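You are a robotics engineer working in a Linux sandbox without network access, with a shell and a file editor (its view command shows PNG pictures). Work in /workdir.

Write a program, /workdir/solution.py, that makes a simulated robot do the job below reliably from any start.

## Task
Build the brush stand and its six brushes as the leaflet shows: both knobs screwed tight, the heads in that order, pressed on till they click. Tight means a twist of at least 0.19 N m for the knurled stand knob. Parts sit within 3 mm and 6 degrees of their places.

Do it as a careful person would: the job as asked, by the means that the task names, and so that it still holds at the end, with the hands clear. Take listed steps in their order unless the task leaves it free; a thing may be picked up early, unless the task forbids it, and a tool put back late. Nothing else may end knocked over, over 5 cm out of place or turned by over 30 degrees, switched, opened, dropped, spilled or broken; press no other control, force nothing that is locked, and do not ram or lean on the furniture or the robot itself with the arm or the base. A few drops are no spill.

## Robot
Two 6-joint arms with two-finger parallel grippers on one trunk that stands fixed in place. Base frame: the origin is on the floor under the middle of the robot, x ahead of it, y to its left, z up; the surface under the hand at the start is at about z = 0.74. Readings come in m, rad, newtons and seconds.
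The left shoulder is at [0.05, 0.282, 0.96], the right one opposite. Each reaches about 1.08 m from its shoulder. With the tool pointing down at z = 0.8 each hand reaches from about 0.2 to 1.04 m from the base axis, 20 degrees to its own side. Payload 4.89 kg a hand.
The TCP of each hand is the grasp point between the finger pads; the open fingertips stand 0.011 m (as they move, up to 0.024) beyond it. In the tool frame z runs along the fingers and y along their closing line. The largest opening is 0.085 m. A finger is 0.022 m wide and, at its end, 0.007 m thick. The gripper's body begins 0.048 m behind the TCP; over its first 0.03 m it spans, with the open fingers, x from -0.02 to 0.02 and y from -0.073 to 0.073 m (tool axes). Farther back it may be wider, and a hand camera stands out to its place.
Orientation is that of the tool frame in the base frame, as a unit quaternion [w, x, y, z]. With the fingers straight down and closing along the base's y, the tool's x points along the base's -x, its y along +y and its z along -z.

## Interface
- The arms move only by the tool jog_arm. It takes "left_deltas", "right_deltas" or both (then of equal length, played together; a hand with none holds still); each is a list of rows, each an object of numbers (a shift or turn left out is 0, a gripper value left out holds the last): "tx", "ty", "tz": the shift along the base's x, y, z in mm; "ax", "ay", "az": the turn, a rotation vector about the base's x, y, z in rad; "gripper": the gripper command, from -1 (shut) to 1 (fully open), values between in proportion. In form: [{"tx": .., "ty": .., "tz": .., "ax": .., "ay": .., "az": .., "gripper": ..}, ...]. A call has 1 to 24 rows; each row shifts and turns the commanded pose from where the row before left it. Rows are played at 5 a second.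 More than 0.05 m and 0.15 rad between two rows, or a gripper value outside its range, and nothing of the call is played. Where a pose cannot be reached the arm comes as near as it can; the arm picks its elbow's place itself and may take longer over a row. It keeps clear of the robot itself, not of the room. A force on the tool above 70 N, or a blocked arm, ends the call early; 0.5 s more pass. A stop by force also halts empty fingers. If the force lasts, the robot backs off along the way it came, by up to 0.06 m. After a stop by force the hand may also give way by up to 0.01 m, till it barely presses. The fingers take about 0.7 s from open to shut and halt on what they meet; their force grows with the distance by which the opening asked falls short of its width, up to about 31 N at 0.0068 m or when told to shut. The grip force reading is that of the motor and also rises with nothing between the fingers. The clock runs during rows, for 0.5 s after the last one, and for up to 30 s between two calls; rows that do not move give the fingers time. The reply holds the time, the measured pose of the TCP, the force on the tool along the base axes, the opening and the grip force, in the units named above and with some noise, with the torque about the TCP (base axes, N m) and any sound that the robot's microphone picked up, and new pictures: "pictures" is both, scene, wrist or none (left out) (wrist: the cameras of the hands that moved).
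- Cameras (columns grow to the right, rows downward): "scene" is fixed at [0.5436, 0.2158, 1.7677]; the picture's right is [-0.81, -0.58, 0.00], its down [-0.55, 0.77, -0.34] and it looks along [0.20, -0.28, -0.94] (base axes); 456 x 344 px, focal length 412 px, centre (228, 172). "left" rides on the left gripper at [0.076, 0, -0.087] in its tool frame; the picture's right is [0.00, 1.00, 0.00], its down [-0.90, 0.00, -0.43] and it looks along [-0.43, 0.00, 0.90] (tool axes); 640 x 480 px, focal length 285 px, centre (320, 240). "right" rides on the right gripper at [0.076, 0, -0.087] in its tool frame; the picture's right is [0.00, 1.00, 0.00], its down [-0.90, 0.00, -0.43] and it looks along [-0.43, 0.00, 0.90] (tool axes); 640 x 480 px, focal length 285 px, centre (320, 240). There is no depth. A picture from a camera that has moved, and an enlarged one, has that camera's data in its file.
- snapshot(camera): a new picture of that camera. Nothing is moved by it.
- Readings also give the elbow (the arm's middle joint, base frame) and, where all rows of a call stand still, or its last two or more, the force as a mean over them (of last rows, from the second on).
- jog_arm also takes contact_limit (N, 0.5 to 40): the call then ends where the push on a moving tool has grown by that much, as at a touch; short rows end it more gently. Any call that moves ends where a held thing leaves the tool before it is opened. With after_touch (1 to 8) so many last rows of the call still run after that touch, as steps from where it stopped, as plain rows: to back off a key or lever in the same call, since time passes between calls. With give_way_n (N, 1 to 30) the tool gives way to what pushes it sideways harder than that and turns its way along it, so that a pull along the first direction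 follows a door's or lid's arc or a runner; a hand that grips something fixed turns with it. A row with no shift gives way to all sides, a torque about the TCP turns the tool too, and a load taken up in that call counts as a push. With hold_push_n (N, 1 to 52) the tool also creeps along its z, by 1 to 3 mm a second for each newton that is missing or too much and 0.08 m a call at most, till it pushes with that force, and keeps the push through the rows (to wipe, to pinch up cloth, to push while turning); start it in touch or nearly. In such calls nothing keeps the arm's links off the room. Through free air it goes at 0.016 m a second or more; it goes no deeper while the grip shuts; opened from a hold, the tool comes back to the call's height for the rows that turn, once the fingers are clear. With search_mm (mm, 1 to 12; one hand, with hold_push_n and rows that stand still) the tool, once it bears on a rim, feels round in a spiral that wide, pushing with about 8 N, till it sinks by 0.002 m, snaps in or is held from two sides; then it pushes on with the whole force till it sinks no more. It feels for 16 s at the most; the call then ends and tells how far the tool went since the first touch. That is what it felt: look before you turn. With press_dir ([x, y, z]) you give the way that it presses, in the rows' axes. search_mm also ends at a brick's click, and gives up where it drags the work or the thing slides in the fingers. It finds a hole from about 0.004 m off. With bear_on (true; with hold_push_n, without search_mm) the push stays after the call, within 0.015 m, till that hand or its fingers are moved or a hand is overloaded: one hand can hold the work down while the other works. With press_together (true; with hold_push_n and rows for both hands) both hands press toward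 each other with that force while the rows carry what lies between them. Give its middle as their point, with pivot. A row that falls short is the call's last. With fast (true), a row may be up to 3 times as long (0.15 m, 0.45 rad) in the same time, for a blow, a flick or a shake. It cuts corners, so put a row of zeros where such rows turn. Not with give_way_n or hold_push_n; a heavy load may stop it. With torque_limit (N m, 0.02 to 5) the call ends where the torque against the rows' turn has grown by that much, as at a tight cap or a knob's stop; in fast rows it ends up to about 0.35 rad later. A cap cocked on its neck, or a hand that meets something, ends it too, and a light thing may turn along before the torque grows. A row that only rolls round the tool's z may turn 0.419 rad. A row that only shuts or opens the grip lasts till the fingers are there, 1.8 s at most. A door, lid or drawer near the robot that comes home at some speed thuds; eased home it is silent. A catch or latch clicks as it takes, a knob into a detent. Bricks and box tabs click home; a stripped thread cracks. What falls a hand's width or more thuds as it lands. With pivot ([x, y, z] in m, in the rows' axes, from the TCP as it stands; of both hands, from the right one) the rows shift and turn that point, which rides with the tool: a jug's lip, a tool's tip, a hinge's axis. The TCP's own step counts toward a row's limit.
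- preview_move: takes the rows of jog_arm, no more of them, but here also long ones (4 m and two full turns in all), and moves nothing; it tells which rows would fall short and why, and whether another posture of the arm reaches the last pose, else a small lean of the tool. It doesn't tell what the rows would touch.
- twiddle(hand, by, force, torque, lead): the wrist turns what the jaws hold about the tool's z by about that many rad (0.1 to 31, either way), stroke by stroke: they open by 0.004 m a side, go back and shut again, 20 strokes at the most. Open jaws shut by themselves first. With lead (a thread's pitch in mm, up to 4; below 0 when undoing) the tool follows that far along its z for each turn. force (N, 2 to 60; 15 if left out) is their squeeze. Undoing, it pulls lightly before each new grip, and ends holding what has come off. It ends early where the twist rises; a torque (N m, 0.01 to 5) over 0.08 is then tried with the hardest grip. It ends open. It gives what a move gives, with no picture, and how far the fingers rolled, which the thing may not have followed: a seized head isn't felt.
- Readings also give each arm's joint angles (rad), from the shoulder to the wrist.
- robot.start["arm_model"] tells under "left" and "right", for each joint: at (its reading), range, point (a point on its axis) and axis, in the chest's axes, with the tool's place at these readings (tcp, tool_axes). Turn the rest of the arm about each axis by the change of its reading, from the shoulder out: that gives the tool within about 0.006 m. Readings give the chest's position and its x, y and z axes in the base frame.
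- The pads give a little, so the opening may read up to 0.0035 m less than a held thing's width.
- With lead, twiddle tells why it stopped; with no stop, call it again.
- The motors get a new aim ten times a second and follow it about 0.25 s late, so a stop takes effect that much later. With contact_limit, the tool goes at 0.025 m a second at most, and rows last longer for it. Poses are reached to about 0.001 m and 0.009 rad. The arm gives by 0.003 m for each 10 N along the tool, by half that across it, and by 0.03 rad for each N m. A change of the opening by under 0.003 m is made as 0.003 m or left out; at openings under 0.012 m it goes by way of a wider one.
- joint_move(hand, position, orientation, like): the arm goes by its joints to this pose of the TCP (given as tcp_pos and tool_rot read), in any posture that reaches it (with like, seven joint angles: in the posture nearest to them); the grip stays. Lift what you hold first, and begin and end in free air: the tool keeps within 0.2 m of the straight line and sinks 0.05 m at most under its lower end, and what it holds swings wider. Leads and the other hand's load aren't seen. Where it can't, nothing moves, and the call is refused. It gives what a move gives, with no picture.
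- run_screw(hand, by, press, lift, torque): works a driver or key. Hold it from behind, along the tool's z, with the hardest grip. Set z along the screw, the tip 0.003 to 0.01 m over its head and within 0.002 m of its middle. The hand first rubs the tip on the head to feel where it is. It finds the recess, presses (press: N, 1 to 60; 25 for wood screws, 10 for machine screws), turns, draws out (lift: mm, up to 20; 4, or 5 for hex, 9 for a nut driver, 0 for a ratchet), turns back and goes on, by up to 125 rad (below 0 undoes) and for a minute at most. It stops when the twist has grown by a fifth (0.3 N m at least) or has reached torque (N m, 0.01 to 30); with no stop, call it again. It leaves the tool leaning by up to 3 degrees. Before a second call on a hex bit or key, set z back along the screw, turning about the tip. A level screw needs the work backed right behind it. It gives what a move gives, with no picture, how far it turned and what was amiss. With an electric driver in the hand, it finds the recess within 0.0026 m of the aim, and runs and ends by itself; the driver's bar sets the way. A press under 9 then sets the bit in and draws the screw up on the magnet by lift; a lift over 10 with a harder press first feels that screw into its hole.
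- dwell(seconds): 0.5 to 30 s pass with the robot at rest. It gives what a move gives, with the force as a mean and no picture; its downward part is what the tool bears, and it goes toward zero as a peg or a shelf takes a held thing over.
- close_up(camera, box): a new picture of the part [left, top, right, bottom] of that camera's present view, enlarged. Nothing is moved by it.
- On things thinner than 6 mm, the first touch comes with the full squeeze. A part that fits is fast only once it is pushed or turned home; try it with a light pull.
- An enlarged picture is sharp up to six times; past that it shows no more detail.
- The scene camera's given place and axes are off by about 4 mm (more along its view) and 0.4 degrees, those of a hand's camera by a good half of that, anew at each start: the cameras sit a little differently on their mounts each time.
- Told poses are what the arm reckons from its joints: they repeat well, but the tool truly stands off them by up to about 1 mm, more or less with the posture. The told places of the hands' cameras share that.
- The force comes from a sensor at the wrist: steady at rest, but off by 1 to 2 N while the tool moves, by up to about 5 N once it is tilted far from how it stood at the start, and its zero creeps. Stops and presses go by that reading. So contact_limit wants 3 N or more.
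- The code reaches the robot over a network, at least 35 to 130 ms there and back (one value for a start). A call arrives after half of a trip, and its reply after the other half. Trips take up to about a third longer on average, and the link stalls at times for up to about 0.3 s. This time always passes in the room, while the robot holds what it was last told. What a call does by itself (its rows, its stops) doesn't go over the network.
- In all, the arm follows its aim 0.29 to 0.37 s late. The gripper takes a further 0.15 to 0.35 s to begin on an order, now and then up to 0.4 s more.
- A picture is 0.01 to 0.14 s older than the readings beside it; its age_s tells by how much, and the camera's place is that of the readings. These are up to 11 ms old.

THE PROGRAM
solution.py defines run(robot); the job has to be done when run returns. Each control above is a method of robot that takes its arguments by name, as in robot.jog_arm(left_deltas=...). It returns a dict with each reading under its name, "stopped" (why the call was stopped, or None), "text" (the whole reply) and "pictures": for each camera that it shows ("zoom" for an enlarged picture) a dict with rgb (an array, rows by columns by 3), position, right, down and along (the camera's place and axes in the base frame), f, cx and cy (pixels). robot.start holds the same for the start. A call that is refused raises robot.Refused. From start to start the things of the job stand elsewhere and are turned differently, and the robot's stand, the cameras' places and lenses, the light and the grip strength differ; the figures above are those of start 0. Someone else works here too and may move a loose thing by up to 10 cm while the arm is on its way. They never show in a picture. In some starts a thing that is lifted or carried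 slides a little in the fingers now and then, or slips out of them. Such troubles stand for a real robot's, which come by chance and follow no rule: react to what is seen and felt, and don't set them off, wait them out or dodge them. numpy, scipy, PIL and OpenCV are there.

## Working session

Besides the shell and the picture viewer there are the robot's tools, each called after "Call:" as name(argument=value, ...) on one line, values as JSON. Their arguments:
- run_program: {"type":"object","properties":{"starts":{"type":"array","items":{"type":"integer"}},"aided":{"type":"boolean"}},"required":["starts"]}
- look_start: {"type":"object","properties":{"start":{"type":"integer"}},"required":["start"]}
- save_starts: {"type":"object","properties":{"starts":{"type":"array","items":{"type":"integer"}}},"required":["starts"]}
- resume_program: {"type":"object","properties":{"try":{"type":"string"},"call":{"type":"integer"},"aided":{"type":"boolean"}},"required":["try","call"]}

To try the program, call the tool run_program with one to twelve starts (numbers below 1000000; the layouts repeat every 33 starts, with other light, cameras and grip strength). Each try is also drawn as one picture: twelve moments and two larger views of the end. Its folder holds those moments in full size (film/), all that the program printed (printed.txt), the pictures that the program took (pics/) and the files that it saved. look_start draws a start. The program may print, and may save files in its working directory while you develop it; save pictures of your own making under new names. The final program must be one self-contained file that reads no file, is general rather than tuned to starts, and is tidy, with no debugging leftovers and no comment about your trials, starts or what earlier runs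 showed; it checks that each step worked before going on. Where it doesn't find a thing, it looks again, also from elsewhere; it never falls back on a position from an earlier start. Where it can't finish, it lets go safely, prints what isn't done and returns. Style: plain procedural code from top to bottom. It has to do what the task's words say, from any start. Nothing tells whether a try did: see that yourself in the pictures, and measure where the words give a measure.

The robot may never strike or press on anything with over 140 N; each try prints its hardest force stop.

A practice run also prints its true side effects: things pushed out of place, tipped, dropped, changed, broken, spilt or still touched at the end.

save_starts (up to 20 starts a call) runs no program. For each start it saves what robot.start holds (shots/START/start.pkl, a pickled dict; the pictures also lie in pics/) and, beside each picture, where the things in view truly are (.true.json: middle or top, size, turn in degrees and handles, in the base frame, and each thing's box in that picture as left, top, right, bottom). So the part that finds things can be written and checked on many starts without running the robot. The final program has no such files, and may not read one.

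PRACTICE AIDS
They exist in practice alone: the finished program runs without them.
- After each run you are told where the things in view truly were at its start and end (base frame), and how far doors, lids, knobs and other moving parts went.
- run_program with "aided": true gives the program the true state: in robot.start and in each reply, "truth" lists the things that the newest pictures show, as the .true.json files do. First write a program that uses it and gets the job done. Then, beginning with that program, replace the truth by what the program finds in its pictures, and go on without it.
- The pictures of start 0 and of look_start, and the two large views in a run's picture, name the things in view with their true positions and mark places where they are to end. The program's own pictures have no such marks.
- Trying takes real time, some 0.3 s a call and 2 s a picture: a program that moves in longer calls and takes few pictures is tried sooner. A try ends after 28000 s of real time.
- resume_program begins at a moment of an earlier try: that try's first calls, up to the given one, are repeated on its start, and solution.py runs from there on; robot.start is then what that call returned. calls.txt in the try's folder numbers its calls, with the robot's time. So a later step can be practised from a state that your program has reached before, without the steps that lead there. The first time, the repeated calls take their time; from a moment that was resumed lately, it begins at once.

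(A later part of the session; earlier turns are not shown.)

```bash
cd /workdir; ls; ls runs 2>/dev/null | tail -5; wc -l src/*.py
```

```text
dev
pics
runs
shots
solution.py
src
start0
tools
v
044_start37
044_start402
044_start405
044_start416
044_start46
  179 src/1_geo.py
  300 src/2_see.py
  257 src/3_move.py
  253 src/4_find.py
  193 src/5_plan.py
  314 src/6_handle.py
  192 src/7_build.py
 1688 total
```

```bash
cd /workdir; cat tools/sum.py; cat dev/hooks.py; cat dev/x_press.py; cat tools/build.sh
```

```text
import sys,glob,re,os
pat=sys.argv[1] if len(sys.argv)>1 else sorted(os.listdir('/workdir/runs'))[-1][:3]
for d in sorted(glob.glob(f'/workdir/runs/{pat}*')):
    if not os.path.exists(d+'/log.txt'): continue
    L=open(d+'/log.txt').read().split('\n'); out=[]; cur=None; last=None
    for l in L:
        m=re.match(r'\s*(\d+)\s+(\d+) +(.*)',l)
        if not m:
            if 'Error' in l and l!=last: out.append(' !'+l[:100]); last=l
            continue
        n,t,s=m.groups()
        if s.startswith('fit ') and '======' in s:
            k=s.split(); name=k[1][:4]+re.search(r'y(-?\d+)',s).group(1)
            if name!=cur: out.append(f' {name}@{n}'); cur=name
            else: out.append(f'/{n}')
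        elif s.startswith('press ->'): out.append('.')
        elif s.startswith('side '):
            v=[float(x) for x in re.findall(r'-?\d+\.?\d*',s[s.index('] [')+3:])]
            if max(map(abs,v))>2.5: out.append('{side '+' '.join(map(str,v))+'}')
        elif s.startswith('square_up') or s.startswith('press_home'): out.append(f'[{s.split()[0]}@{n}]')
        elif 'CHANGED' in s: out.append('{slid'+re.search(r'\[(.*?)\]',s).group(1).split()[-1]+'}')
        elif s.startswith('PRINT'):
            x=s[6:].replace('Setback: ','').replace('the ','')[:70]
            if x!=last: out.append(f'\n   #{n} {x}')
            last=x; continue
        elif s.startswith('set_down'): out.append(f'[down {s.split()[2][:4]}]')
        elif s.startswith('push '): out.append(f'[push {s.split()[1][:4]}@{n}]')
        elif s.startswith('HEARD') and 'snap' not in s: out.append(f'<{s[13:]}@{n}>')
        elif s.startswith('SHORT'): out.append(f'<short@{n}>')
        elif s.startswith('click_on -> False') or s.startswith('screw_tight -> False'): out.append(f'<notfast@{n}>')
        elif s.startswith('calibrate -> ') and 'False' in s: out.append('<calfail>')
        elif s.startswith('END'): out.append(f' END {t}s')
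    np_=sum(' part ' in l for l in L[:14])
    print(os.path.basename(d),f'found{np_}',''.join(out).replace('hand','h').replace('post','p'))


# ======== DEV HOOKS
import pickle, time, traceback, base64
np.set_printoptions(precision=1, suppress=True, linewidth=190)
DEV = {"n": 0, "log": None, "ev": None, "depth": 0, "truth": [], "cpu": 0, "fits": []}
_print = print
def log(*a):
    if not DEV["log"]: DEV["log"] = open('log.txt', 'w', buffering=1)
    t = ROBOT.get("reply", {}).get("time_s", 0)
    DEV["log"].write(f"{DEV['n']:4d} {t:6.0f} " + ' ' * DEV["depth"] + ' '.join(map(str, a)) + '\n')
def print(*a):
    log('PRINT', *a, fits())
    import sys
    if sys.exc_info()[0] not in (None, Setback): log('EXC', traceback.format_exc())
    if 'Stopped' in str(a[0]): _print(*a)
def event(*a):
    if not DEV["ev"]: DEV["ev"] = open('events.pk', 'wb')
    pickle.dump(a, DEV["ev"]); DEV["ev"].flush()
_call = call
def call(control, **k):
    DEV["n"] += 1
    r = _call(control, **k)
    if r.get("truth"): DEV["truth"] = r["truth"]
    t = r.get("text", "")
    for line in t.split('\n'):
        if 'heard' in line or 'sound' in line: log('HEARD', line[:150])
    if r.get("stopped") and 'contact_limit' not in k and 'torque_limit' not in k or control == 'twiddle': log('STOP', control, str(r.get("stopped"))[:150], '|', t.split('\n')[0][:200] if control == 'twiddle' else '')
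    elif r.get("stopped") and 'changed by as much' not in str(r["stopped"]) and 'torque grew' not in str(r["stopped"]): log('STOP', str(r["stopped"])[:150])
    return r
_photograph = photograph
def photograph(hand, *a):
    p = _photograph(hand, *a); p["n"] = DEV["n"]
    event("pic", DEV["n"], {k: p[k] for k in ('hand', 'f', 'opening', 'centre', 'told', 'holding')}, tool(hand))
    return p
def desc(kind, pose):
    a = pose[:3, 2]
    if kind == 'rail': return f"{pose[:3,3]} yaw{1000*pose[0,1]*np.sign(pose[1,1]):.1f} z{1000*a[:2]}"
    return f"{pose[:3,3]} h{np.degrees(np.arctan2(a[1], a[0])):.0f} l{np.degrees(np.arccos(np.clip(a[2],-1,1))):.1f}"
_refine = refine
def refine(kind, pose, pictures, spread, *a, **k):
    out = _refine(kind, pose, pictures, spread, *a, **k)
    import sys
    who = sys._getframe(1).f_code.co_name
    if who != 'recognise':
        event("refine", who, kind, pose, out[0], out[1], [p["n"] for p in pictures], spread, a, k)
        if who != 'inspect': DEV["fits"].append(f"{out[1]:.2f}{out[0][:3, 3] - sys._getframe(1).f_locals.get('before', pose)[:3, 3]}{np.degrees(np.linalg.norm(out[0][:3, 2] - pose[:3, 2])):.1f}")
    return out
def traced(name, before=None, after=None):
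    f = globals()[name]
    def g(*a, **k):
        if before:
            s = before(*a, **k)
            if s is not None: log(name, s)
        DEV["depth"] += 1; t0 = time.process_time()
        try: r = f(*a, **k)
        finally: DEV["depth"] -= 1
        if after:
            s = after(r, *a, **k)
            if s is not None: log(name, '->', s, f"cpu{time.process_time()-t0:.1f}" if time.process_time() - t0 > 3 else '')
        return r
    globals()[name] = g
def dway(w):
    if not w: return None
    g = inverse(w["grip"]); return f"{w['hand']} cost{w['cost']:.1f} tcp{g[:3,3]} tilt{np.degrees(np.arccos(np.clip(-g[2,2],-1,1))):.0f} held{w['held']:.1f} w{w['width']:.0f}"
def dparts(): 
    for p in loose("knob", *HEADS): log('  part', p['kind'], f"{p['score']:.2f}", desc(p['kind'], p['pose']))
def snap(kind, target):
    event("state", DEV["n"], pickle.dumps((PARTS, STAND, MOUNT, WHITE, HELD, (ROBOT["clicked"], EYES))), kind, target[1, 3])
    return f"{kind} y{target[1,3]:.0f} ======"
def cal_after(r, h):
    event("cal", STAND, MOUNT, WHITE); return f"{h} {r} {STAND[h][:3,3]} {1000*STAND[h][1,0]:.1f} {MOUNT[h][:3,3]} {WHITE[h]}"
def tl(h):
    p = tool(h); return f"tool{p[:3,3]} z{100*p[:3,2]} y{100*p[:3,1]}"
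traced('calibrate', None, cal_after)
traced('get_to_know', None, lambda r: dparts())
traced('fit', snap, lambda r, *a: r)
traced('inspect', None, lambda r, h, p: f"{h} {p['kind']} {r} {p['score']:.2f} {desc(p['kind'], p['pose'])}")
traced('plan_fitting', None, lambda r, p, t, hs: f"{list(hs)} {dway(r)}" if len(hs) == 1 or not r else None)
traced('plan_shifting', None, lambda r, p, hs: f"{p['kind']} {list(hs)} {dway(r)}")
traced('plan_pushing', None, lambda r, p: f"{p['kind']} {r and (r[0], r[1][:3,3], r[2])}")
traced('search', lambda k, s: f"{k} {s}", lambda r, k, s: [desc(k, p['pose']) for p in loose(k)])
traced('grasp', None, lambda r, p, w: f"{fits()} open{opening(w['hand']):.1f} {tl(w['hand'])}")
traced('sighted', None, lambda r, h, k, t: desc(k, r) if r is not t else None)
traced('press', None, lambda r, h, f: f"{desc(HELD[h]['part']['kind'], held_pose(HELD[h]))} F{np.array(ROBOT['reply'][h+'_wrist_force'])} open{opening(h):.1f}" if h in HELD else None)
traced('click_on', None, lambda r, w: f"{r} {desc(w['part']['kind'], held_pose(w))} open{opening(w['hand']):.1f}")
traced('screw_tight', None, lambda r, w: f"{r} {tl(w['hand'])}")
traced('set_down', None, lambda r, w, p: f"{w['part']['kind']} {desc(w['part']['kind'], w['part']['pose'])} for {desc(w['part']['kind'], p)}")
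traced('push', lambda p, h, pose, s: f"{p['kind']} {h} {s}")
def fits():
    s = ' '.join(DEV["fits"]); DEV["fits"].clear(); return s
_lag = look_at_grip
def look_at_grip(w):
    g = w["grip"]
    try: return _lag(w)
    finally: log('grip', 'CHANGED' if w["grip"] is not g else '', fits(), desc(w['part']['kind'], held_pose(w)) if w["grip"] is not g else '')
_follow = follow
def follow(h, poses, *a):
    try: _follow(h, poses, *a)
    finally:
        e = poses[-1][:3, 3] - tool(h)[:3, 3]
        if np.linalg.norm(e) > 6: log('SHORT', h, e, tl(h), f"reach{reach(h, poses[-1]):.0f}")
_lfs = look_from_side
def look_from_side(w):
    g = w["grip"]; n = DEV["n"]
    try: _lfs(w)
    finally:
        if DEV["n"] > n:
            a, b = tool(w['hand']) @ g, held_pose(w)
            log('side', w['part']['kind'], [f[:4] for f in DEV["fits"]], b[:3, 3] - a[:3, 3], f"swing{np.degrees(b[0, 2] - a[0, 2]):.1f}"); fits()
_slide = slide
def slide(h, s):
    _slide(h, s)
    import sys
    if sys._getframe(1).f_code.co_name == 'bear_down': DEV.setdefault("steps", []).append(f"{tool(h)[2,3]:.1f}:{downward_push(h):.0f}")
def steplog(r, *a):
    s = ' '.join(DEV.get("steps", [])); DEV["steps"] = []; return s or None
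traced('bear_down', None, steplog)
traced('square_up', lambda h, p: h)
traced('press_home', lambda h, p: h)
traced('nip', None, lambda r, w, t: f'{r} {t:.2f}')
traced('recover', lambda: '')
traced('get_at', lambda p: p['kind'])
_run = run
RESUME = None
#RESUME
def run(robot):
    global get_to_know, steps
    try:
        if RESUME:
            n, blob, kind, y = pickle.loads(base64.b64decode(RESUME))
            ROBOT.update(controls=robot); DEV["n"] = n; call("dwell", seconds=0.5); robot.start = ROBOT["reply"]
            P, S, M, W, H, c = pickle.loads(blob); PARTS[:] = P; STAND.update(S); MOUNT.update(M); WHITE.update(W); HELD.update(H); c = c if type(c) is tuple else (c, {}); ROBOT["clicked"] = bool(c[0]); EYES.update(c[1])
            event("cal", STAND, MOUNT, WHITE)
            _steps, first = steps, [True]
            def steps():
                s = _steps()
                if first[0]:
                    first[0] = False
                    return s[[i for i, (k, t) in enumerate(s) if k == kind and abs(t[1, 3] - y) < 1][0]:]
                return s
            get_to_know = lambda: True
        _run(robot)
        log('END')
    except Exception:
        log(traceback.format_exc()); raise

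_click_on = click_on
def click_on(way):
    k = int(np.asarray(ROBOT["controls"].start["pictures"]["scene"]["rgb"]).sum()) % 6
    if way["part"]["kind"] == HEADS[k] and not DEV.get("skipped"):
        DEV["skipped"] = True; log('PRINT forced no click', HEADS[k])
        return ROBOT["clicked"]
    return _click_on(way)
#!/bin/bash
# build.sh [dev|final]   |  build.sh resume RUN CALL
cd /workdir
case "${1:-dev}" in
 final) cat src/[0-9]_*.py > solution.py;;
 dev) cat src/[0-9]_*.py dev/hooks.py $2 > solution.py;;
 resume) cat src/[0-9]_*.py dev/hooks.py $4 > solution.py; python3 - "$2" "$3" <<'P'
import sys,pickle,base64
f=open(f'/workdir/runs/{sys.argv[1]}/events.pk','rb')
while True:
    e=pickle.load(f)
    if e[0]=='state' and e[1]==int(sys.argv[2]): break
s=open('/workdir/solution.py').read().replace('#RESUME','RESUME = %r'%base64.b64encode(pickle.dumps(e[1:])))
open('/workdir/solution.py','w').write(s); print('resume at',e[1],e[3],e[4])
P
;;
esac
python3 -m pyflakes solution.py 2>/dev/null | head; python3 -c "import ast;ast.parse(open('/workdir/solution.py').read())"
```

```bash
cd /workdir; python3 tools/sum.py 044
```

```text
044_start1 found8  p155@92. p-155@115. rail0@138. knob-155@171[down knob]/191. knob155@237[down knob]/252. h-110@296. h-66@320. h-22@346. h22@371. h66@401. h110@430{side -5.2 -0.0 0.5 1.6}. powd110@458. blus66@492[down blus]/506. buff22@540. high-22@570{side -2.6 0.0 -0.4 1.6}..
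   #604 forced no click highlighter head
   #614 highlighter head does not sit as it should /614[press_home@614] blen-66@630. conc-110@661[down conc]/682. END 1587s
044_start357 found8  p155@93{slid-2.2}{side 0.8 -0.0 0.1 -3.9}. p-155@125. rail0@155. knob-155@188{slid-2.2}. knob155@235{slid7.6}. h-110@282. h-66@311. h-22@340. h22@370. h66@401. h110@431. powd110@463.. blus66@517[down blus]/534. buff22@570{side 3.4 -0.0 0.7 -1.7}. high-22@610. blen-66@647[down blen]/663{side -0.3 0.0 2.7 0.8}..
   #698 forced no click blending head
   #705 blending head does not sit as it should /705[press_home@705] conc-110@720<thud@737><short@737>
   #737 right h was stopped: stopped in row 20 (right h): held thing lef/737
   #755 concealer head was not where it had been /755[push conc@759]/764[down conc]/780.. END 1763s
044_start361 found8  p155@119{side 0.5 -0.0 1.7 -7.0}. p-155@149. rail0@178. knob-155@209. knob155@255[down knob]/271. h-110@318. h-66@349. h-22@383. h22@414. h66@446. h110@476. powd110@508.
   #535 forced no click powder head
   #542 powder head does not sit as it should /542[press_home@542] blus66@558. buff22@597[down buff]/614. high-22@650
   #667 highlighter head does not seem to sit well in fingers [down high]/673. blen-66@711. conc-110@747. END 1608s
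044_start37 found8  p155@143{side 0.6 -0.0 1.3 -5.8}. p-155@172. rail0@201. knob-155@233{slid-1.8}. knob155@279[down knob]/294. h-110@342. h-66@374. h-22@404{side 0.5 0.0 4.0 -1.6}
   #423 hle cannot be brought to its place as it is held {slid-2.4}.[down h]/439. h22@469. h66@500. h110@531. powd110@562. blus66@601. buff22@640. high-22@681. blen-66@721. conc-110@759.
   #787 forced no click concealer head
   #794 concealer head does not sit as it should /794[press_home@794]/816[press_home@816]<thud@830>/840
   #857 concealer head was not where it had been /857
   #861 concealer head cannot be got at /863/869/875/881/887
   #894 Stopped. Not done: concealer head  END 1908s
044_start402 found8  p155@96{slid-9.9}{side 9.4 0.1 -2.8 -19.2}. p-155@126. rail0@156. knob-155@188. knob155@233. h-110@281. h-66@312{side -0.5 0.0 7.7 -0.6}
   #329 hle cannot be brought to its place as it is held {slid-6.8}{side -1.8 -0.2 0.3 9.6}.{side 1.3 0.1 0.5 -8.9}.[down h]/355{side 0.2 -0.0 6.1 -0.7}{slid-6.}.[down h]/388{side -0.2 -0.0 5.6 -0.3}{slid-5.1}.[down h]/421. h-22@451. h22@481. h66@512. h110@543. powd110@573. blus66@613. buff22@650. high-22@694. blen-66@731[down blen]/747
   #760 right h does not hold blending head 0.95[0.4 0.3 0. ]0.1/762
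   #786 blending head was not where it had been /786
   #796 right h was stopped: stopped in row 3 (right h): held thing left/796[down blen]/811. conc-110@848<short@864>
   #864 right h was stopped: stopped in row 12 (right h): held thing lef/864
   #879 concealer head was not where it had been /879[push conc@883]/889[push conc@894]/900/918[push conc@922]/928[push conc@933]/939/958[push conc@962]/969
   #990 Stopped. Not done: concealer head  END 2195s
044_start405 found8  p155@92. p-155@120. rail0@148{slid-0.5}. knob-155@183. knob155@230
   #236 knob seems to have moved 0.01[-0.2  0.3 -0. ]0.0/238
   #244 knob seems to have moved 0.00[ 0.1  0.  -0. ]0.0/246[down knob]/261[down knob]/278{slid-2.1}. h-110@325. h-66@356. h-22@387. h22@418. h66@448{slid-3.}{side -3.8 0.0 1.9 2.2}. h110@481. powd110@513.
   #541 forced no click powder head
   #548 powder head does not sit as it should /548[press_home@548] blus66@564. buff22@600.. high-22@652[down high]/673
   #698 highlighter head was not where it had been /698. blen-66@733[down blen]/749. conc-110@787. END 1759s
044_start416 found8  p155@87{side 0.2 -0.0 0.6 -7.4}. p-155@118. rail0@148. knob-155@182. knob155@228
   #234 knob seems to have moved 0.00[-0.1 -0.1 -0. ]0.0/236
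   #245 knob was not where it had been /245[down knob]/260. h-110@306. h-66@335. h-22@364. h22@395. h66@425. h110@455. powd110@485. blus66@523. buff22@562......
   #624 forced no click buffing head
   #631 buffing head does not sit as it should /631[press_home@631] high-22@647. blen-66@687. conc-110@729. END 1638s
044_start46 found9 [down conc] p155@118. p-155@146. rail0@175. knob-155@212. knob155@259
   #267 knob cannot be got at /269/275/281/287/293/299/305/311/317
   #324 Stopped. Not done: knob, hle, hle, hle, hle, hle, hl END 801s
```

```bash
cd /workdir; cat src/1_geo.py src/3_move.py
```

```text
"""Builds the make-up brush stand: posts, rail, knobs, handles, heads.

Lengths are in mm. Places are given in the stand's frame, whose origin is the middle of the marble base's top;
each hand measures that frame with its own camera. A pose is a 4 x 4 matrix. A part's z runs from the end that
goes down to the end that goes up, and its origin is the middle of the lower end.
"""
import functools
import itertools

import cv2
import numpy as np
from scipy.ndimage import binary_fill_holes
from scipy.spatial.transform import Rotation

X, Y, Z = np.eye(3)
SIDE = {"left": 1, "right": -1}

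# The kit.
HEADS = ["powder head", "blusher head", "buffing head", "highlighter head", "blending head", "concealer head"]
POST_HOLES = [155.0, -155.0]
HANDLE_HOLES = [110.0, 66.0, 22.0, -22.0, -66.0, -110.0]
HOLE_FLOOR, RAIL_SEAT, RAIL_TOP, STUD_TOP, HEAD_SEAT, SPIGOT_TOP = -10.0, 45.0, 53.0, 63.0, 85.0, 95.0
TIGHT, THREAD_PITCH = 0.27, 1.25

# For each kind: the height of its lower end where it meets what takes it, and the height below which it is in.
FITS = {"post": (0, -6), "rail": (STUD_TOP, RAIL_SEAT + 3.5), "knob": (STUD_TOP, STUD_TOP - 1.5), "handle": (RAIL_TOP, -5)}
FITS |= {kind: (SPIGOT_TOP, SPIGOT_TOP - 3.5) for kind in HEADS}

# Ways to hold a part for fitting it: the tool's tilts from the part's axis, best first, and the heights on that axis
# at which the fingers cross it. Heads that flare are held by the straight end of the ferrule.
GRIPS = {"post": ((45, 55, 35, 65), (37, 42)), "rail": ((40, 25, 10), (4,)), "knob": ((0,), (18,)),
         "handle": ((45, 55, 65, 35), (87,))}
GRIPS |= {kind: ((66, 61, 70, 55), (2, -1) if kind in HEADS[:4] else (7, 3, 11, -1)) for kind in HEADS}

# The work place: heights, and boxes as (middle x, middle y, half x, half y, corner radius, top).
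TABLE, MAT = -38.0, -20.0
MAT_BOX = (-30, 0, 171, 370, 0, MAT)
BASE_BOX = (0, 0, 37.5, 175, 0, 0)
RAIL_BOX = (0, 0, 18, 170, 0, RAIL_TOP)
FIXTURES = [MAT_BOX, BASE_BOX, (70, -280, 18, 51, 0, -7), (9, 250, 77, 14, 0, 12), (9, 310, 77, 14, 0, 12),
            (105, 88, 30, 6, 0, -10), (105, -88, 30, 6, 0, -10)]
FIXTURES += [(-123, y, 0, 0, 4.5, -9) for y in np.linspace(-172.5, 172.5, 6)]
RACKED = [("rail", (105, 0, -10))] + [("post", (70, y, MAT)) for y in (-252, -308)]
RACKED += [("handle", (x, y, MAT)) for x in (-50, 10, 70) for y in (250, 310)]
WORK_AREA = (-10, 0, 260, 540, 0, TABLE)
LEAFLET_FOOT, LEAFLET_HALF_WIDTH = 180, 270

# Colours beside the marble's white: hue, its tolerance, least and most saturation, least and most brightness.
COLOURS = {
    "gold": (42, 13, 0.48, 1.1, 0.15, 9), "brown": (20, 10, 0.3, 0.7, 0.06, 0.6), "pink": (340, 13, 0.3, 0.65, 0.2, 9),
    "purple": (268, 22, 0.3, 1.1, 0.08, 9), "teal": (175, 22, 0.3, 1.1, 0.08, 9), "black": (0, 999, -1, 0.28, -1, 0.36),
    "white": (0, 999, -1, 0.18, 0.36, 9), "rose": (0, 19, 0.12, 0.36, 0.25, 9), "copper": (11, 13, 0.26, 0.66, 0.2, 9),
    "steel": (0, 999, -1, 0.16, 0.2, 9), "walnut": (21, 13, 0.12, 0.8, 0.1, 0.78), "marble": (0, 999, -1, 0.4, 0.42, 9),
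}
LYING_SPREAD = [6, 6, 10, 0.14, 0.14, 0.15]
BRISTLES = ("brown", "pink", "black", "white", "purple", "teal")

# The robot: the camera on the tool, and the arm's base, links and wrist.
CAMERA_PLACE = np.array([76.0, 0.0, -87.0])
CAMERA_AXES = np.array([[0, -0.9025, -0.4307], [1, 0, 0], [0, -0.4307, 0.9025]])
ARM_BASE, UPPER_ARM, FOREARM, ARM_OFFSET, WRIST, TOOL = (60, 420, 960), 425, 392, 134, 100, 242
MOST_ROLL, PARKED = 2.95, (560, 470, 1010)
UNDER_JOINT = np.array([(x, y, 0.6 * max(np.hypot(x, y) - 45, 0) - 95)
                        for x, y in itertools.product(range(-80, 81, 16), repeat=2) if np.hypot(x, y) <= 80])

# Views for the left hand, mirrored for the right, as (x, y, heading, tilt).
CALIBRATION_VIEWS = [(0, 70, 0, -15), (0, 100, 70, 10), (0, 110, 20, 35), (0, 0, 0, 30), (0, -110, -15, 35),
                     (0, -40, -60, 25), (0, 40, -90, 0), (0, 60, -140, 0)]
SURVEY_VIEWS = [(40, 90, -80, 10), (-130, 110, 0, -10), (-110, 330, 0, 0), (120, 280, 0, 5), (30, 400, 80, 0)]


def unit(vector):
    return vector / np.linalg.norm(vector, axis=-1, keepdims=True)


def pose_of(place=(0, 0, 0), axes=np.eye(3)):
    pose = np.eye(4)
    pose[:3, :3], pose[:3, 3] = axes, place
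    return pose


def turn(axis, degrees):
    return Rotation.from_rotvec(np.radians(degrees) * np.asarray(axis, float)).as_matrix()


def motion(six):
    return pose_of(six[:3], Rotation.from_rotvec(six[3:6]).as_matrix())


def inverse(pose):
    return pose_of(-pose[:3, :3].T @ pose[:3, 3], pose[:3, :3].T)


def moved(pose, points):
    return np.asarray(points, float) @ pose[:3, :3].T + pose[:3, 3]


def shifted(pose, shift):
    return pose_of(pose[:3, 3] + shift, pose[:3, :3])


def leaning(heading, lean):
    """Axes whose z leans from straight up toward the heading and whose y stays level."""
    return turn(Z, heading) @ turn(Y, lean)


def pointing(heading, tilt):
    """Tool axes whose z tilts from straight down toward the heading, with the camera behind."""
    return leaning(heading, 180 - tilt)


def round_body(*profile):
    angles = np.linspace(0, 2 * np.pi, 48, endpoint=False)
    return np.array([(r * np.cos(a), r * np.sin(a), z) for z, r in profile for a in angles])


def box_body(half_x, half_y, *heights):
    return np.array(list(itertools.product((-half_x, half_x), (-half_y, half_y), heights)), float)


def shape_of(colours, pieces, holes, height, width):
    """A shape: the colours it is known by, its convex pieces with their colours, its holes with the side they face,
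    the height of its first colour's middle, and the width at which it is held."""
    corners = np.vstack([points for _, points in pieces or holes])
    return {"colours": colours, "pieces": pieces, "holes": holes, "middle": height, "width": width, "corners": corners,
            "size": np.ptp(corners, axis=0).max()}


def head_shape(colour, flare, *bristles):
    pieces = [("gold", round_body((0, 7.9), (13, 7.9))), ("gold", round_body((13, 7.9), (28, flare))),
              (colour, round_body((28, flare), *bristles))]
    return shape_of(["gold", colour], pieces, [(-1, round_body((0, 4.45)))], 14, 15.8)


def row_of_holes(for_handles, for_posts):
    return [(1, for_handles + y * Y) for y in HANDLE_HOLES] + [(1, for_posts + y * Y) for y in POST_HOLES]


SHAPES = {
    "powder head": head_shape("brown", 11.2, (46, 17), (53, 17.6), (58, 16.4), (63, 13), (67, 7.5), (69, 2)),
    "blusher head": head_shape("pink", 9.8, (42, 14), (50, 14.5), (56, 11.8), (60, 8), (63, 2)),
    "buffing head": head_shape("black", 10.8, (48, 15.2), (50, 12)),
    "highlighter head": head_shape("white", 8.4, (36, 10.6), (43, 11.2), (50, 10.4), (58, 7), (66, 1.5)),
    "blending head": head_shape("purple", 6, (35, 7.6), (41, 8.2), (46, 7), (51, 3.5), (53, 1)),
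    "concealer head": head_shape("teal", 5.5, (34, 6.4), (39, 6.1), (42, 4.5), (45, 1)),
    "knob": shape_of(["gold"], [("gold", round_body((0, 11.9), (1, 12.75), (17, 12.75), (18, 11.9)))], [], 9, 25.5),
    "handle": shape_of(["rose"], [("rose", round_body((0, 3.5), (1.3, 4.8), (36, 7), (95.3, 7), (96, 6.4))),
                                  ("steel", round_body((96, 4.4), (104, 4.4), (105, 3.5)))], [], 55, 13.5),
    "post": shape_of(["copper"], [("copper", np.vstack([box_body(8, 7.6, 0, 54.8), box_body(7.6, 8, 0, 54.8)])),
                                  ("steel", round_body((55, 3.9), (72, 3.9), (73, 2.9)))], [], 28, 16),
    "stud": shape_of(["steel"], [("steel", round_body((0, 3.9), (9, 3.9), (10, 2.9)))], [], 5, 7.8),
    "rail": shape_of(["walnut"], [("walnut", box_body(18, 170, 0, 8))],
                     row_of_holes(round_body((8, 7.5)), round_body((8, 4.5))), 4, 36),
    "base": shape_of(["marble"], [], row_of_holes(round_body((0, 5.85)), box_body(8.5, 8.5, 0)), 0, 75),
}


def middle(kind, pose):
    return moved(pose, SHAPES[kind]["middle"] * Z)


def resting(kind, spot, axes):
    """The pose of a part that has its middle at the spot."""
    return pose_of(spot - SHAPES[kind]["middle"] * axes[:, 2], axes)


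def fingertip(opening):
    """How far the fingertips stand beyond the TCP."""
    return np.sqrt(57.5 ** 2 - (opening / 2 - 5.5) ** 2) - 33


def gripper_boxes(opening):
    """The hand as boxes (low corner, high corner) in tool axes."""
    tip, pad = fingertip(opening), opening / 2
    finger = np.array([[(-11, pad, tip - 6), (11, pad + 6.5, tip)], [(-11, pad, tip - 38), (11, pad + 13, tip - 6)],
                       [(-14, pad + 6, tip - 60), (14, pad + 33, tip - 38)], [(-20, pad / 2, -97), (20, 66 + pad / 4, tip - 60)]])
    body = [[(-20, -40, -97), (20, 40, -48)], [(-38, -38, -160), (38, 38, -97)], [(-55, -25, -122), (-30, 25, -80)],
            [(63, -25, -117), (95, 25, -82)], [(-42, -42, -285), (42, 42, -160)]]
    return np.vstack([finger, np.sort(finger * (1, -1, 1), axis=1), body])


# ---------------------------------------------------------------- Moving

ROBOT = {"clicked": False, "upset": False, "vain searches": 0}
STAND = {hand: np.eye(4) for hand in SIDE}
MOUNT = {hand: np.eye(4) for hand in SIDE}
WHITE = {hand: np.full(3, 180, np.float32) for hand in SIDE}
EYES = {hand: hand for hand in SIDE}
PARTS = []
HELD = {}


class Setback(Exception):
    """A step went wrong in a way that a new attempt may get round."""


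def call(control, **arguments):
    try:
        reply = getattr(ROBOT["controls"], control)(**arguments)
    except ROBOT["controls"].Refused as refusal:
        raise Setback(f"{control} was refused: {refusal}")
    if "left_tcp_pos" in reply:
        ROBOT["reply"] = reply
        ROBOT["clicked"] |= "snap" in reply["text"]
    return reply


def tool(hand):
    w, x, y, z = ROBOT["reply"][hand + "_tool_rot"]
    told = pose_of(1000 * np.array(ROBOT["reply"][hand + "_tcp_pos"]), Rotation.from_quat([x, y, z, w]).as_matrix())
    return inverse(STAND[hand]) @ told


def opening(hand):
    return 1000 * ROBOT["reply"][hand + "_opening"]


def downward_push(hand):
    return ROBOT["reply"][hand + "_wrist_force"][2]


def other(hand):
    return "left" if hand == "right" else "right"


def home(hand):
    return inverse(STAND[hand]) @ pose_of(np.multiply(PARKED, (1, SIDE[hand], 1)), np.diag([-1, 1, -1]))


def posture(hand, pose):
    """For a tool pose: the reach to spare, the wrist's roll, and the places of the three wrist joints."""
    base = moved(inverse(STAND[hand]), np.multiply(ARM_BASE, (1, SIDE[hand], 1)))
    along = pose[:3, 2]
    wrist = pose[:3, 3] - TOOL * along
    out = wrist - base
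    bearing = np.arctan2(out[1], out[0]) + SIDE[hand] * np.arcsin(min(ARM_OFFSET / np.hypot(*out[:2]), 1))
    across = np.array([-np.sin(bearing), np.cos(bearing), 0])
    back = unit(np.cross(across, along))
    forearm_end = wrist + WRIST * back + SIDE[hand] * ARM_OFFSET * across
    roll = np.arctan2(np.cross(back, pose[:3, 0]) @ along, back @ pose[:3, 0])
    spare = UPPER_ARM + FOREARM - np.linalg.norm(forearm_end - base)
    return spare, roll, np.array([wrist, wrist + WRIST * back, forearm_end])


def reach(hand, pose):
    """The reach to spare at a pose; below zero where the arm cannot take it, or the other, parked, is in its way."""
    spare, roll, joints = posture(hand, pose)
    gaps = np.vstack([joints, pose[:3, 3]]) - home(other(hand))[:3, 3]
    gaps[:, 2] = np.minimum(gaps[:, 2], 0)
    return min(spare, 100 * (MOST_ROLL - abs(roll)), 380 - spare, np.linalg.norm(gaps, axis=1).min() - 200)


def drawn_in(hand, pose):
    """The pose, drawn toward the arm's base if it is out of reach."""
    inward = unit((moved(inverse(STAND[hand]), np.multiply(ARM_BASE, (1, SIDE[hand], 1))) - pose[:3, 3]) * (1, 1, 0))
    while posture(hand, pose)[0] < 4:
        pose = shifted(pose, 2 * inward)
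    return pose


def course(hand, start, goal):
    """Poses, a row apart, along a straight way on which the wrist's roll stays within its range. A loaded hand goes slower."""
    rolls = posture(hand, start)[1], posture(hand, goal)[1]
    distance = np.linalg.norm(goal[:3, 3] - start[:3, 3])
    swing = np.arccos(np.clip(start[:3, 2] @ goal[:3, 2], -1, 1))
    count = int(max(distance / (26 if hand in HELD else 45), (np.hypot(swing, rolls[1] - rolls[0]) + distance / 900) / 0.13)) + 1
    poses = []
    for share in np.arange(1, count) / count:
        along = unit(start[:3, 2] * (1 - share) + goal[:3, 2] * share)
        side = unit(np.cross(along, start[:3, 0]))
        pose = pose_of(start[:3, 3] * (1 - share) + goal[:3, 3] * share, np.column_stack([np.cross(side, along), side, along]))
        roll = rolls[0] * (1 - share) + rolls[1] * share - posture(hand, pose)[1]
        poses.append(drawn_in(hand, pose @ motion([0, 0, 0, 0, 0, roll])))
    return poses + [goal]


def row(hand, shift=(0, 0, 0), rotation=(0, 0, 0)):
    numbers = [*STAND[hand][:3, :3] @ shift, *STAND[hand][:3, :3] @ rotation]
    return dict(zip(("tx", "ty", "tz", "ax", "ay", "az"), map(float, numbers)))


def jaws(width):
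    return {"gripper": float(np.clip(width / 42.5 - 1, -1, 1))}


def play(hand, rows, **options):
    for first in range(0, len(rows), 24):
        reply = call("jog_arm", **{hand + "_deltas": rows[first:first + 24]}, **options)
        if reply["stopped"]:
            break
    return reply


def rows_through(hand, poses):
    rows = []
    for start, goal in zip([tool(hand)] + poses, poses):
        shift = goal[:3, 3] - start[:3, 3]
        rotation = Rotation.from_matrix(goal[:3, :3] @ start[:3, :3].T).as_rotvec()
        count = int(max(np.linalg.norm(shift) / 49, np.linalg.norm(rotation) / 0.148)) + 1
        rows += [row(hand, shift / count, rotation / count) for _ in range(count)]
    return rows


def missing(hand, pose):
    return np.linalg.norm(pose[:3, 3] - tool(hand)[:3, 3])


def follow(hand, poses, width=None):
    """Moves through the poses in free air, opening to a width on the way, and comes to rest. An arm that has given
    way to a force starts from elsewhere than it reads, so what is missing at the end is gently made up."""
    rows = rows_through(hand, poses)
    if width is not None:
        rows[len(rows) // 2] |= jaws(width)
    stopped = play(hand, rows + [row(hand)] * 2)["stopped"]
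    if stopped:
        raise Setback(f"the {hand} hand was stopped: {stopped}")
    if missing(hand, poses[-1]) > 2.5:
        call("dwell", seconds=0.7)
    if missing(hand, poses[-1]) > 2.5:
        play(hand, rows_through(hand, poses[-1:]), contact_limit=8)
    if missing(hand, poses[-1]) > 9:
        raise Setback(f"the {hand} hand did not get where it was sent")


def slide(hand, shift):
    play(hand, [row(hand, shift)])


def feel(hand, shift, force=5, step=4):
    """Moves until the push on the tool has grown by that force, and tells whether it did."""
    count = int(np.linalg.norm(shift) / step) + 1
    return bool(play(hand, [row(hand, np.divide(shift, count))] * count, contact_limit=force)["stopped"])


def press(hand, force):
    play(hand, [row(hand)] * 4, hold_push_n=force, press_dir=[0, 0, -1])


def set_jaws(hand, width):
    play(hand, [jaws(width)])


# ---------------------------------------------------------------- Keeping clear

@functools.cache
def beads(kind):
    """A part as a string of balls: their middles and radii."""
    if kind == "rail":
        return np.linspace((0, -160, -10), (0, 160, -10), 28), np.full(28, 18.5)
    corners = SHAPES[kind]["corners"]
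    heights, rings = np.unique(corners[:, 2], return_inverse=True)
    radii = np.zeros(len(heights))
    np.maximum.at(radii, rings, np.hypot(corners[:, 0], corners[:, 1]))
    stops = np.linspace(0, heights[-1], int(heights[-1] / 5) + 1)
    return stops[:, None] * Z, np.interp(stops, heights, radii)


def obstacles(parts):
    """The fixtures, the leaning leaflet and the parts, each as boxes that stand on the table."""
    boxes = FIXTURES + [(0, 0, 2000, 2000, 0, TABLE)]
    foot = max([LEAFLET_FOOT] + [moved(part["pose"], SHAPES[part["kind"]]["corners"])[:, 0].max() for part in PARTS
                                 if part["pose"][0, 3] > 100 and abs(part["pose"][1, 3]) < LEAFLET_HALF_WIDTH + 40])
    slope = [0, 5, 10, 20, 30, 45, 60, 80, 100, 130, 160, 200]
    boxes += [(foot + 200 + near, 0, 200, LEAFLET_HALF_WIDTH, 0, TABLE + 1.2 * far) for near, far in zip(slope, slope[1:])]
    for part in parts:
        middles, radii = beads(part["kind"])
        middles = moved(part["pose"], middles)
        tops = middles[:, 2] + radii * (1 if part["kind"] == "rail" else np.hypot(*part["pose"][:2, 2]))
        boxes += [(*middle[:2], 0, 0, radius, top) for middle, radius, top in zip(middles, radii, tops)]
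    return np.array(boxes, float)


def distances(points, boxes):
    """Level distances from each point to each box."""
    gaps = np.maximum(abs(points[:, None, :2] - boxes[:, :2]) - boxes[:, 2:4], 0)
    return np.hypot(gaps[..., 0], gaps[..., 1]) - boxes[:, 4]


def headroom(points, boxes, margin):
    """How far the points may sink before one meets a box that is within the margin to its side."""
    points = points[points[:, 2] <= max(boxes[:, 5].max() + 40, points[:, 2].min())]
    low, high = points.min(axis=0), points.max(axis=0)
    near = np.all(abs((low + high)[:2] / 2 - boxes[:, :2]) < (high - low)[:2] / 2 + boxes[:, 2:4] + boxes[:, 4:5] + np.max(margin), axis=1)
    heights = points[:, 2:] - boxes[near, 5]
    return np.where(distances(points, boxes[near]) <= np.reshape(margin, (-1, 1, 1)), heights, 999).min(axis=(1, 2))


def ground(point):
    boxes = np.array([BASE_BOX, MAT_BOX])
    return max([TABLE, *boxes[distances(point[None], boxes)[0] <= 0, 5]])


@functools.cache
def hand_points(width):
    """Points on the hand's skin, in tool axes; all but the pads are given 3 mm more."""
    points = []
    for low, high in gripper_boxes(width):
        spacing, more = (5.5, 0) if high[2] > 0 else (13, 3)
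        counts = np.ceil((high - low) / spacing).astype(int)
        cells = np.array([cell for cell in np.ndindex(*counts + 1) if 0 in cell or any(counts == cell)])
        points.append(low - more + cells / counts * (high - low + 2 * more))
    return np.vstack(points)


def body_points(hand, pose, width, load=np.zeros((0, 3))):
    """Points on the hand, on its load and under the wrist's joints, at a tool pose."""
    under = posture(hand, pose)[2][:, None] + UNDER_JOINT
    return np.vstack([moved(pose, hand_points(round(width))), moved(pose, load), *under])


def travel(hand, goal, width=None, load=np.zeros((0, 3)), lowest=-999):
    """Goes up, across and down to the goal, no higher than the things on the way ask for."""
    start, boxes = tool(hand), obstacles(PARTS)
    widest = max(opening(hand), width or 0)
    level = max(lowest, min(start[2, 3], goal[2, 3]))
    for _ in range(6):
        ends = [drawn_in(hand, shifted(pose, max(level - pose[2, 3], 0) * Z)) for pose in (start, goal)]
        across = course(hand, *ends)
        halves = [shifted(a, (b[:3, 3] - a[:3, 3]) * share) for a, b in zip(ends[:1] + across, across) for share in (0.33, 0.67)]
        room = min(headroom(body_points(hand, pose, widest, load), boxes, 12)[0] for pose in across[:-1] + halves)
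        if room > 10:
            break
        level += 14 - room
    legs = [course(hand, start, ends[0]), across, course(hand, ends[1], goal)]
    raised = [ends[0][2, 3] > start[2, 3] + 1, True, ends[1][2, 3] > goal[2, 3] + 1]
    poses = [pose for leg, needed in zip(legs, raised) if needed for pose in leg + 2 * leg[-1:]]
    follow(hand, poses[:-3] + [goal], width)


def park(hand):
    if missing(hand, home(hand)) > 20:
        travel(hand, home(hand), 85, lowest=min(home(hand)[2, 3], tool(hand)[2, 3] + 60))


def make_room(hand):
    park(other(hand))
```

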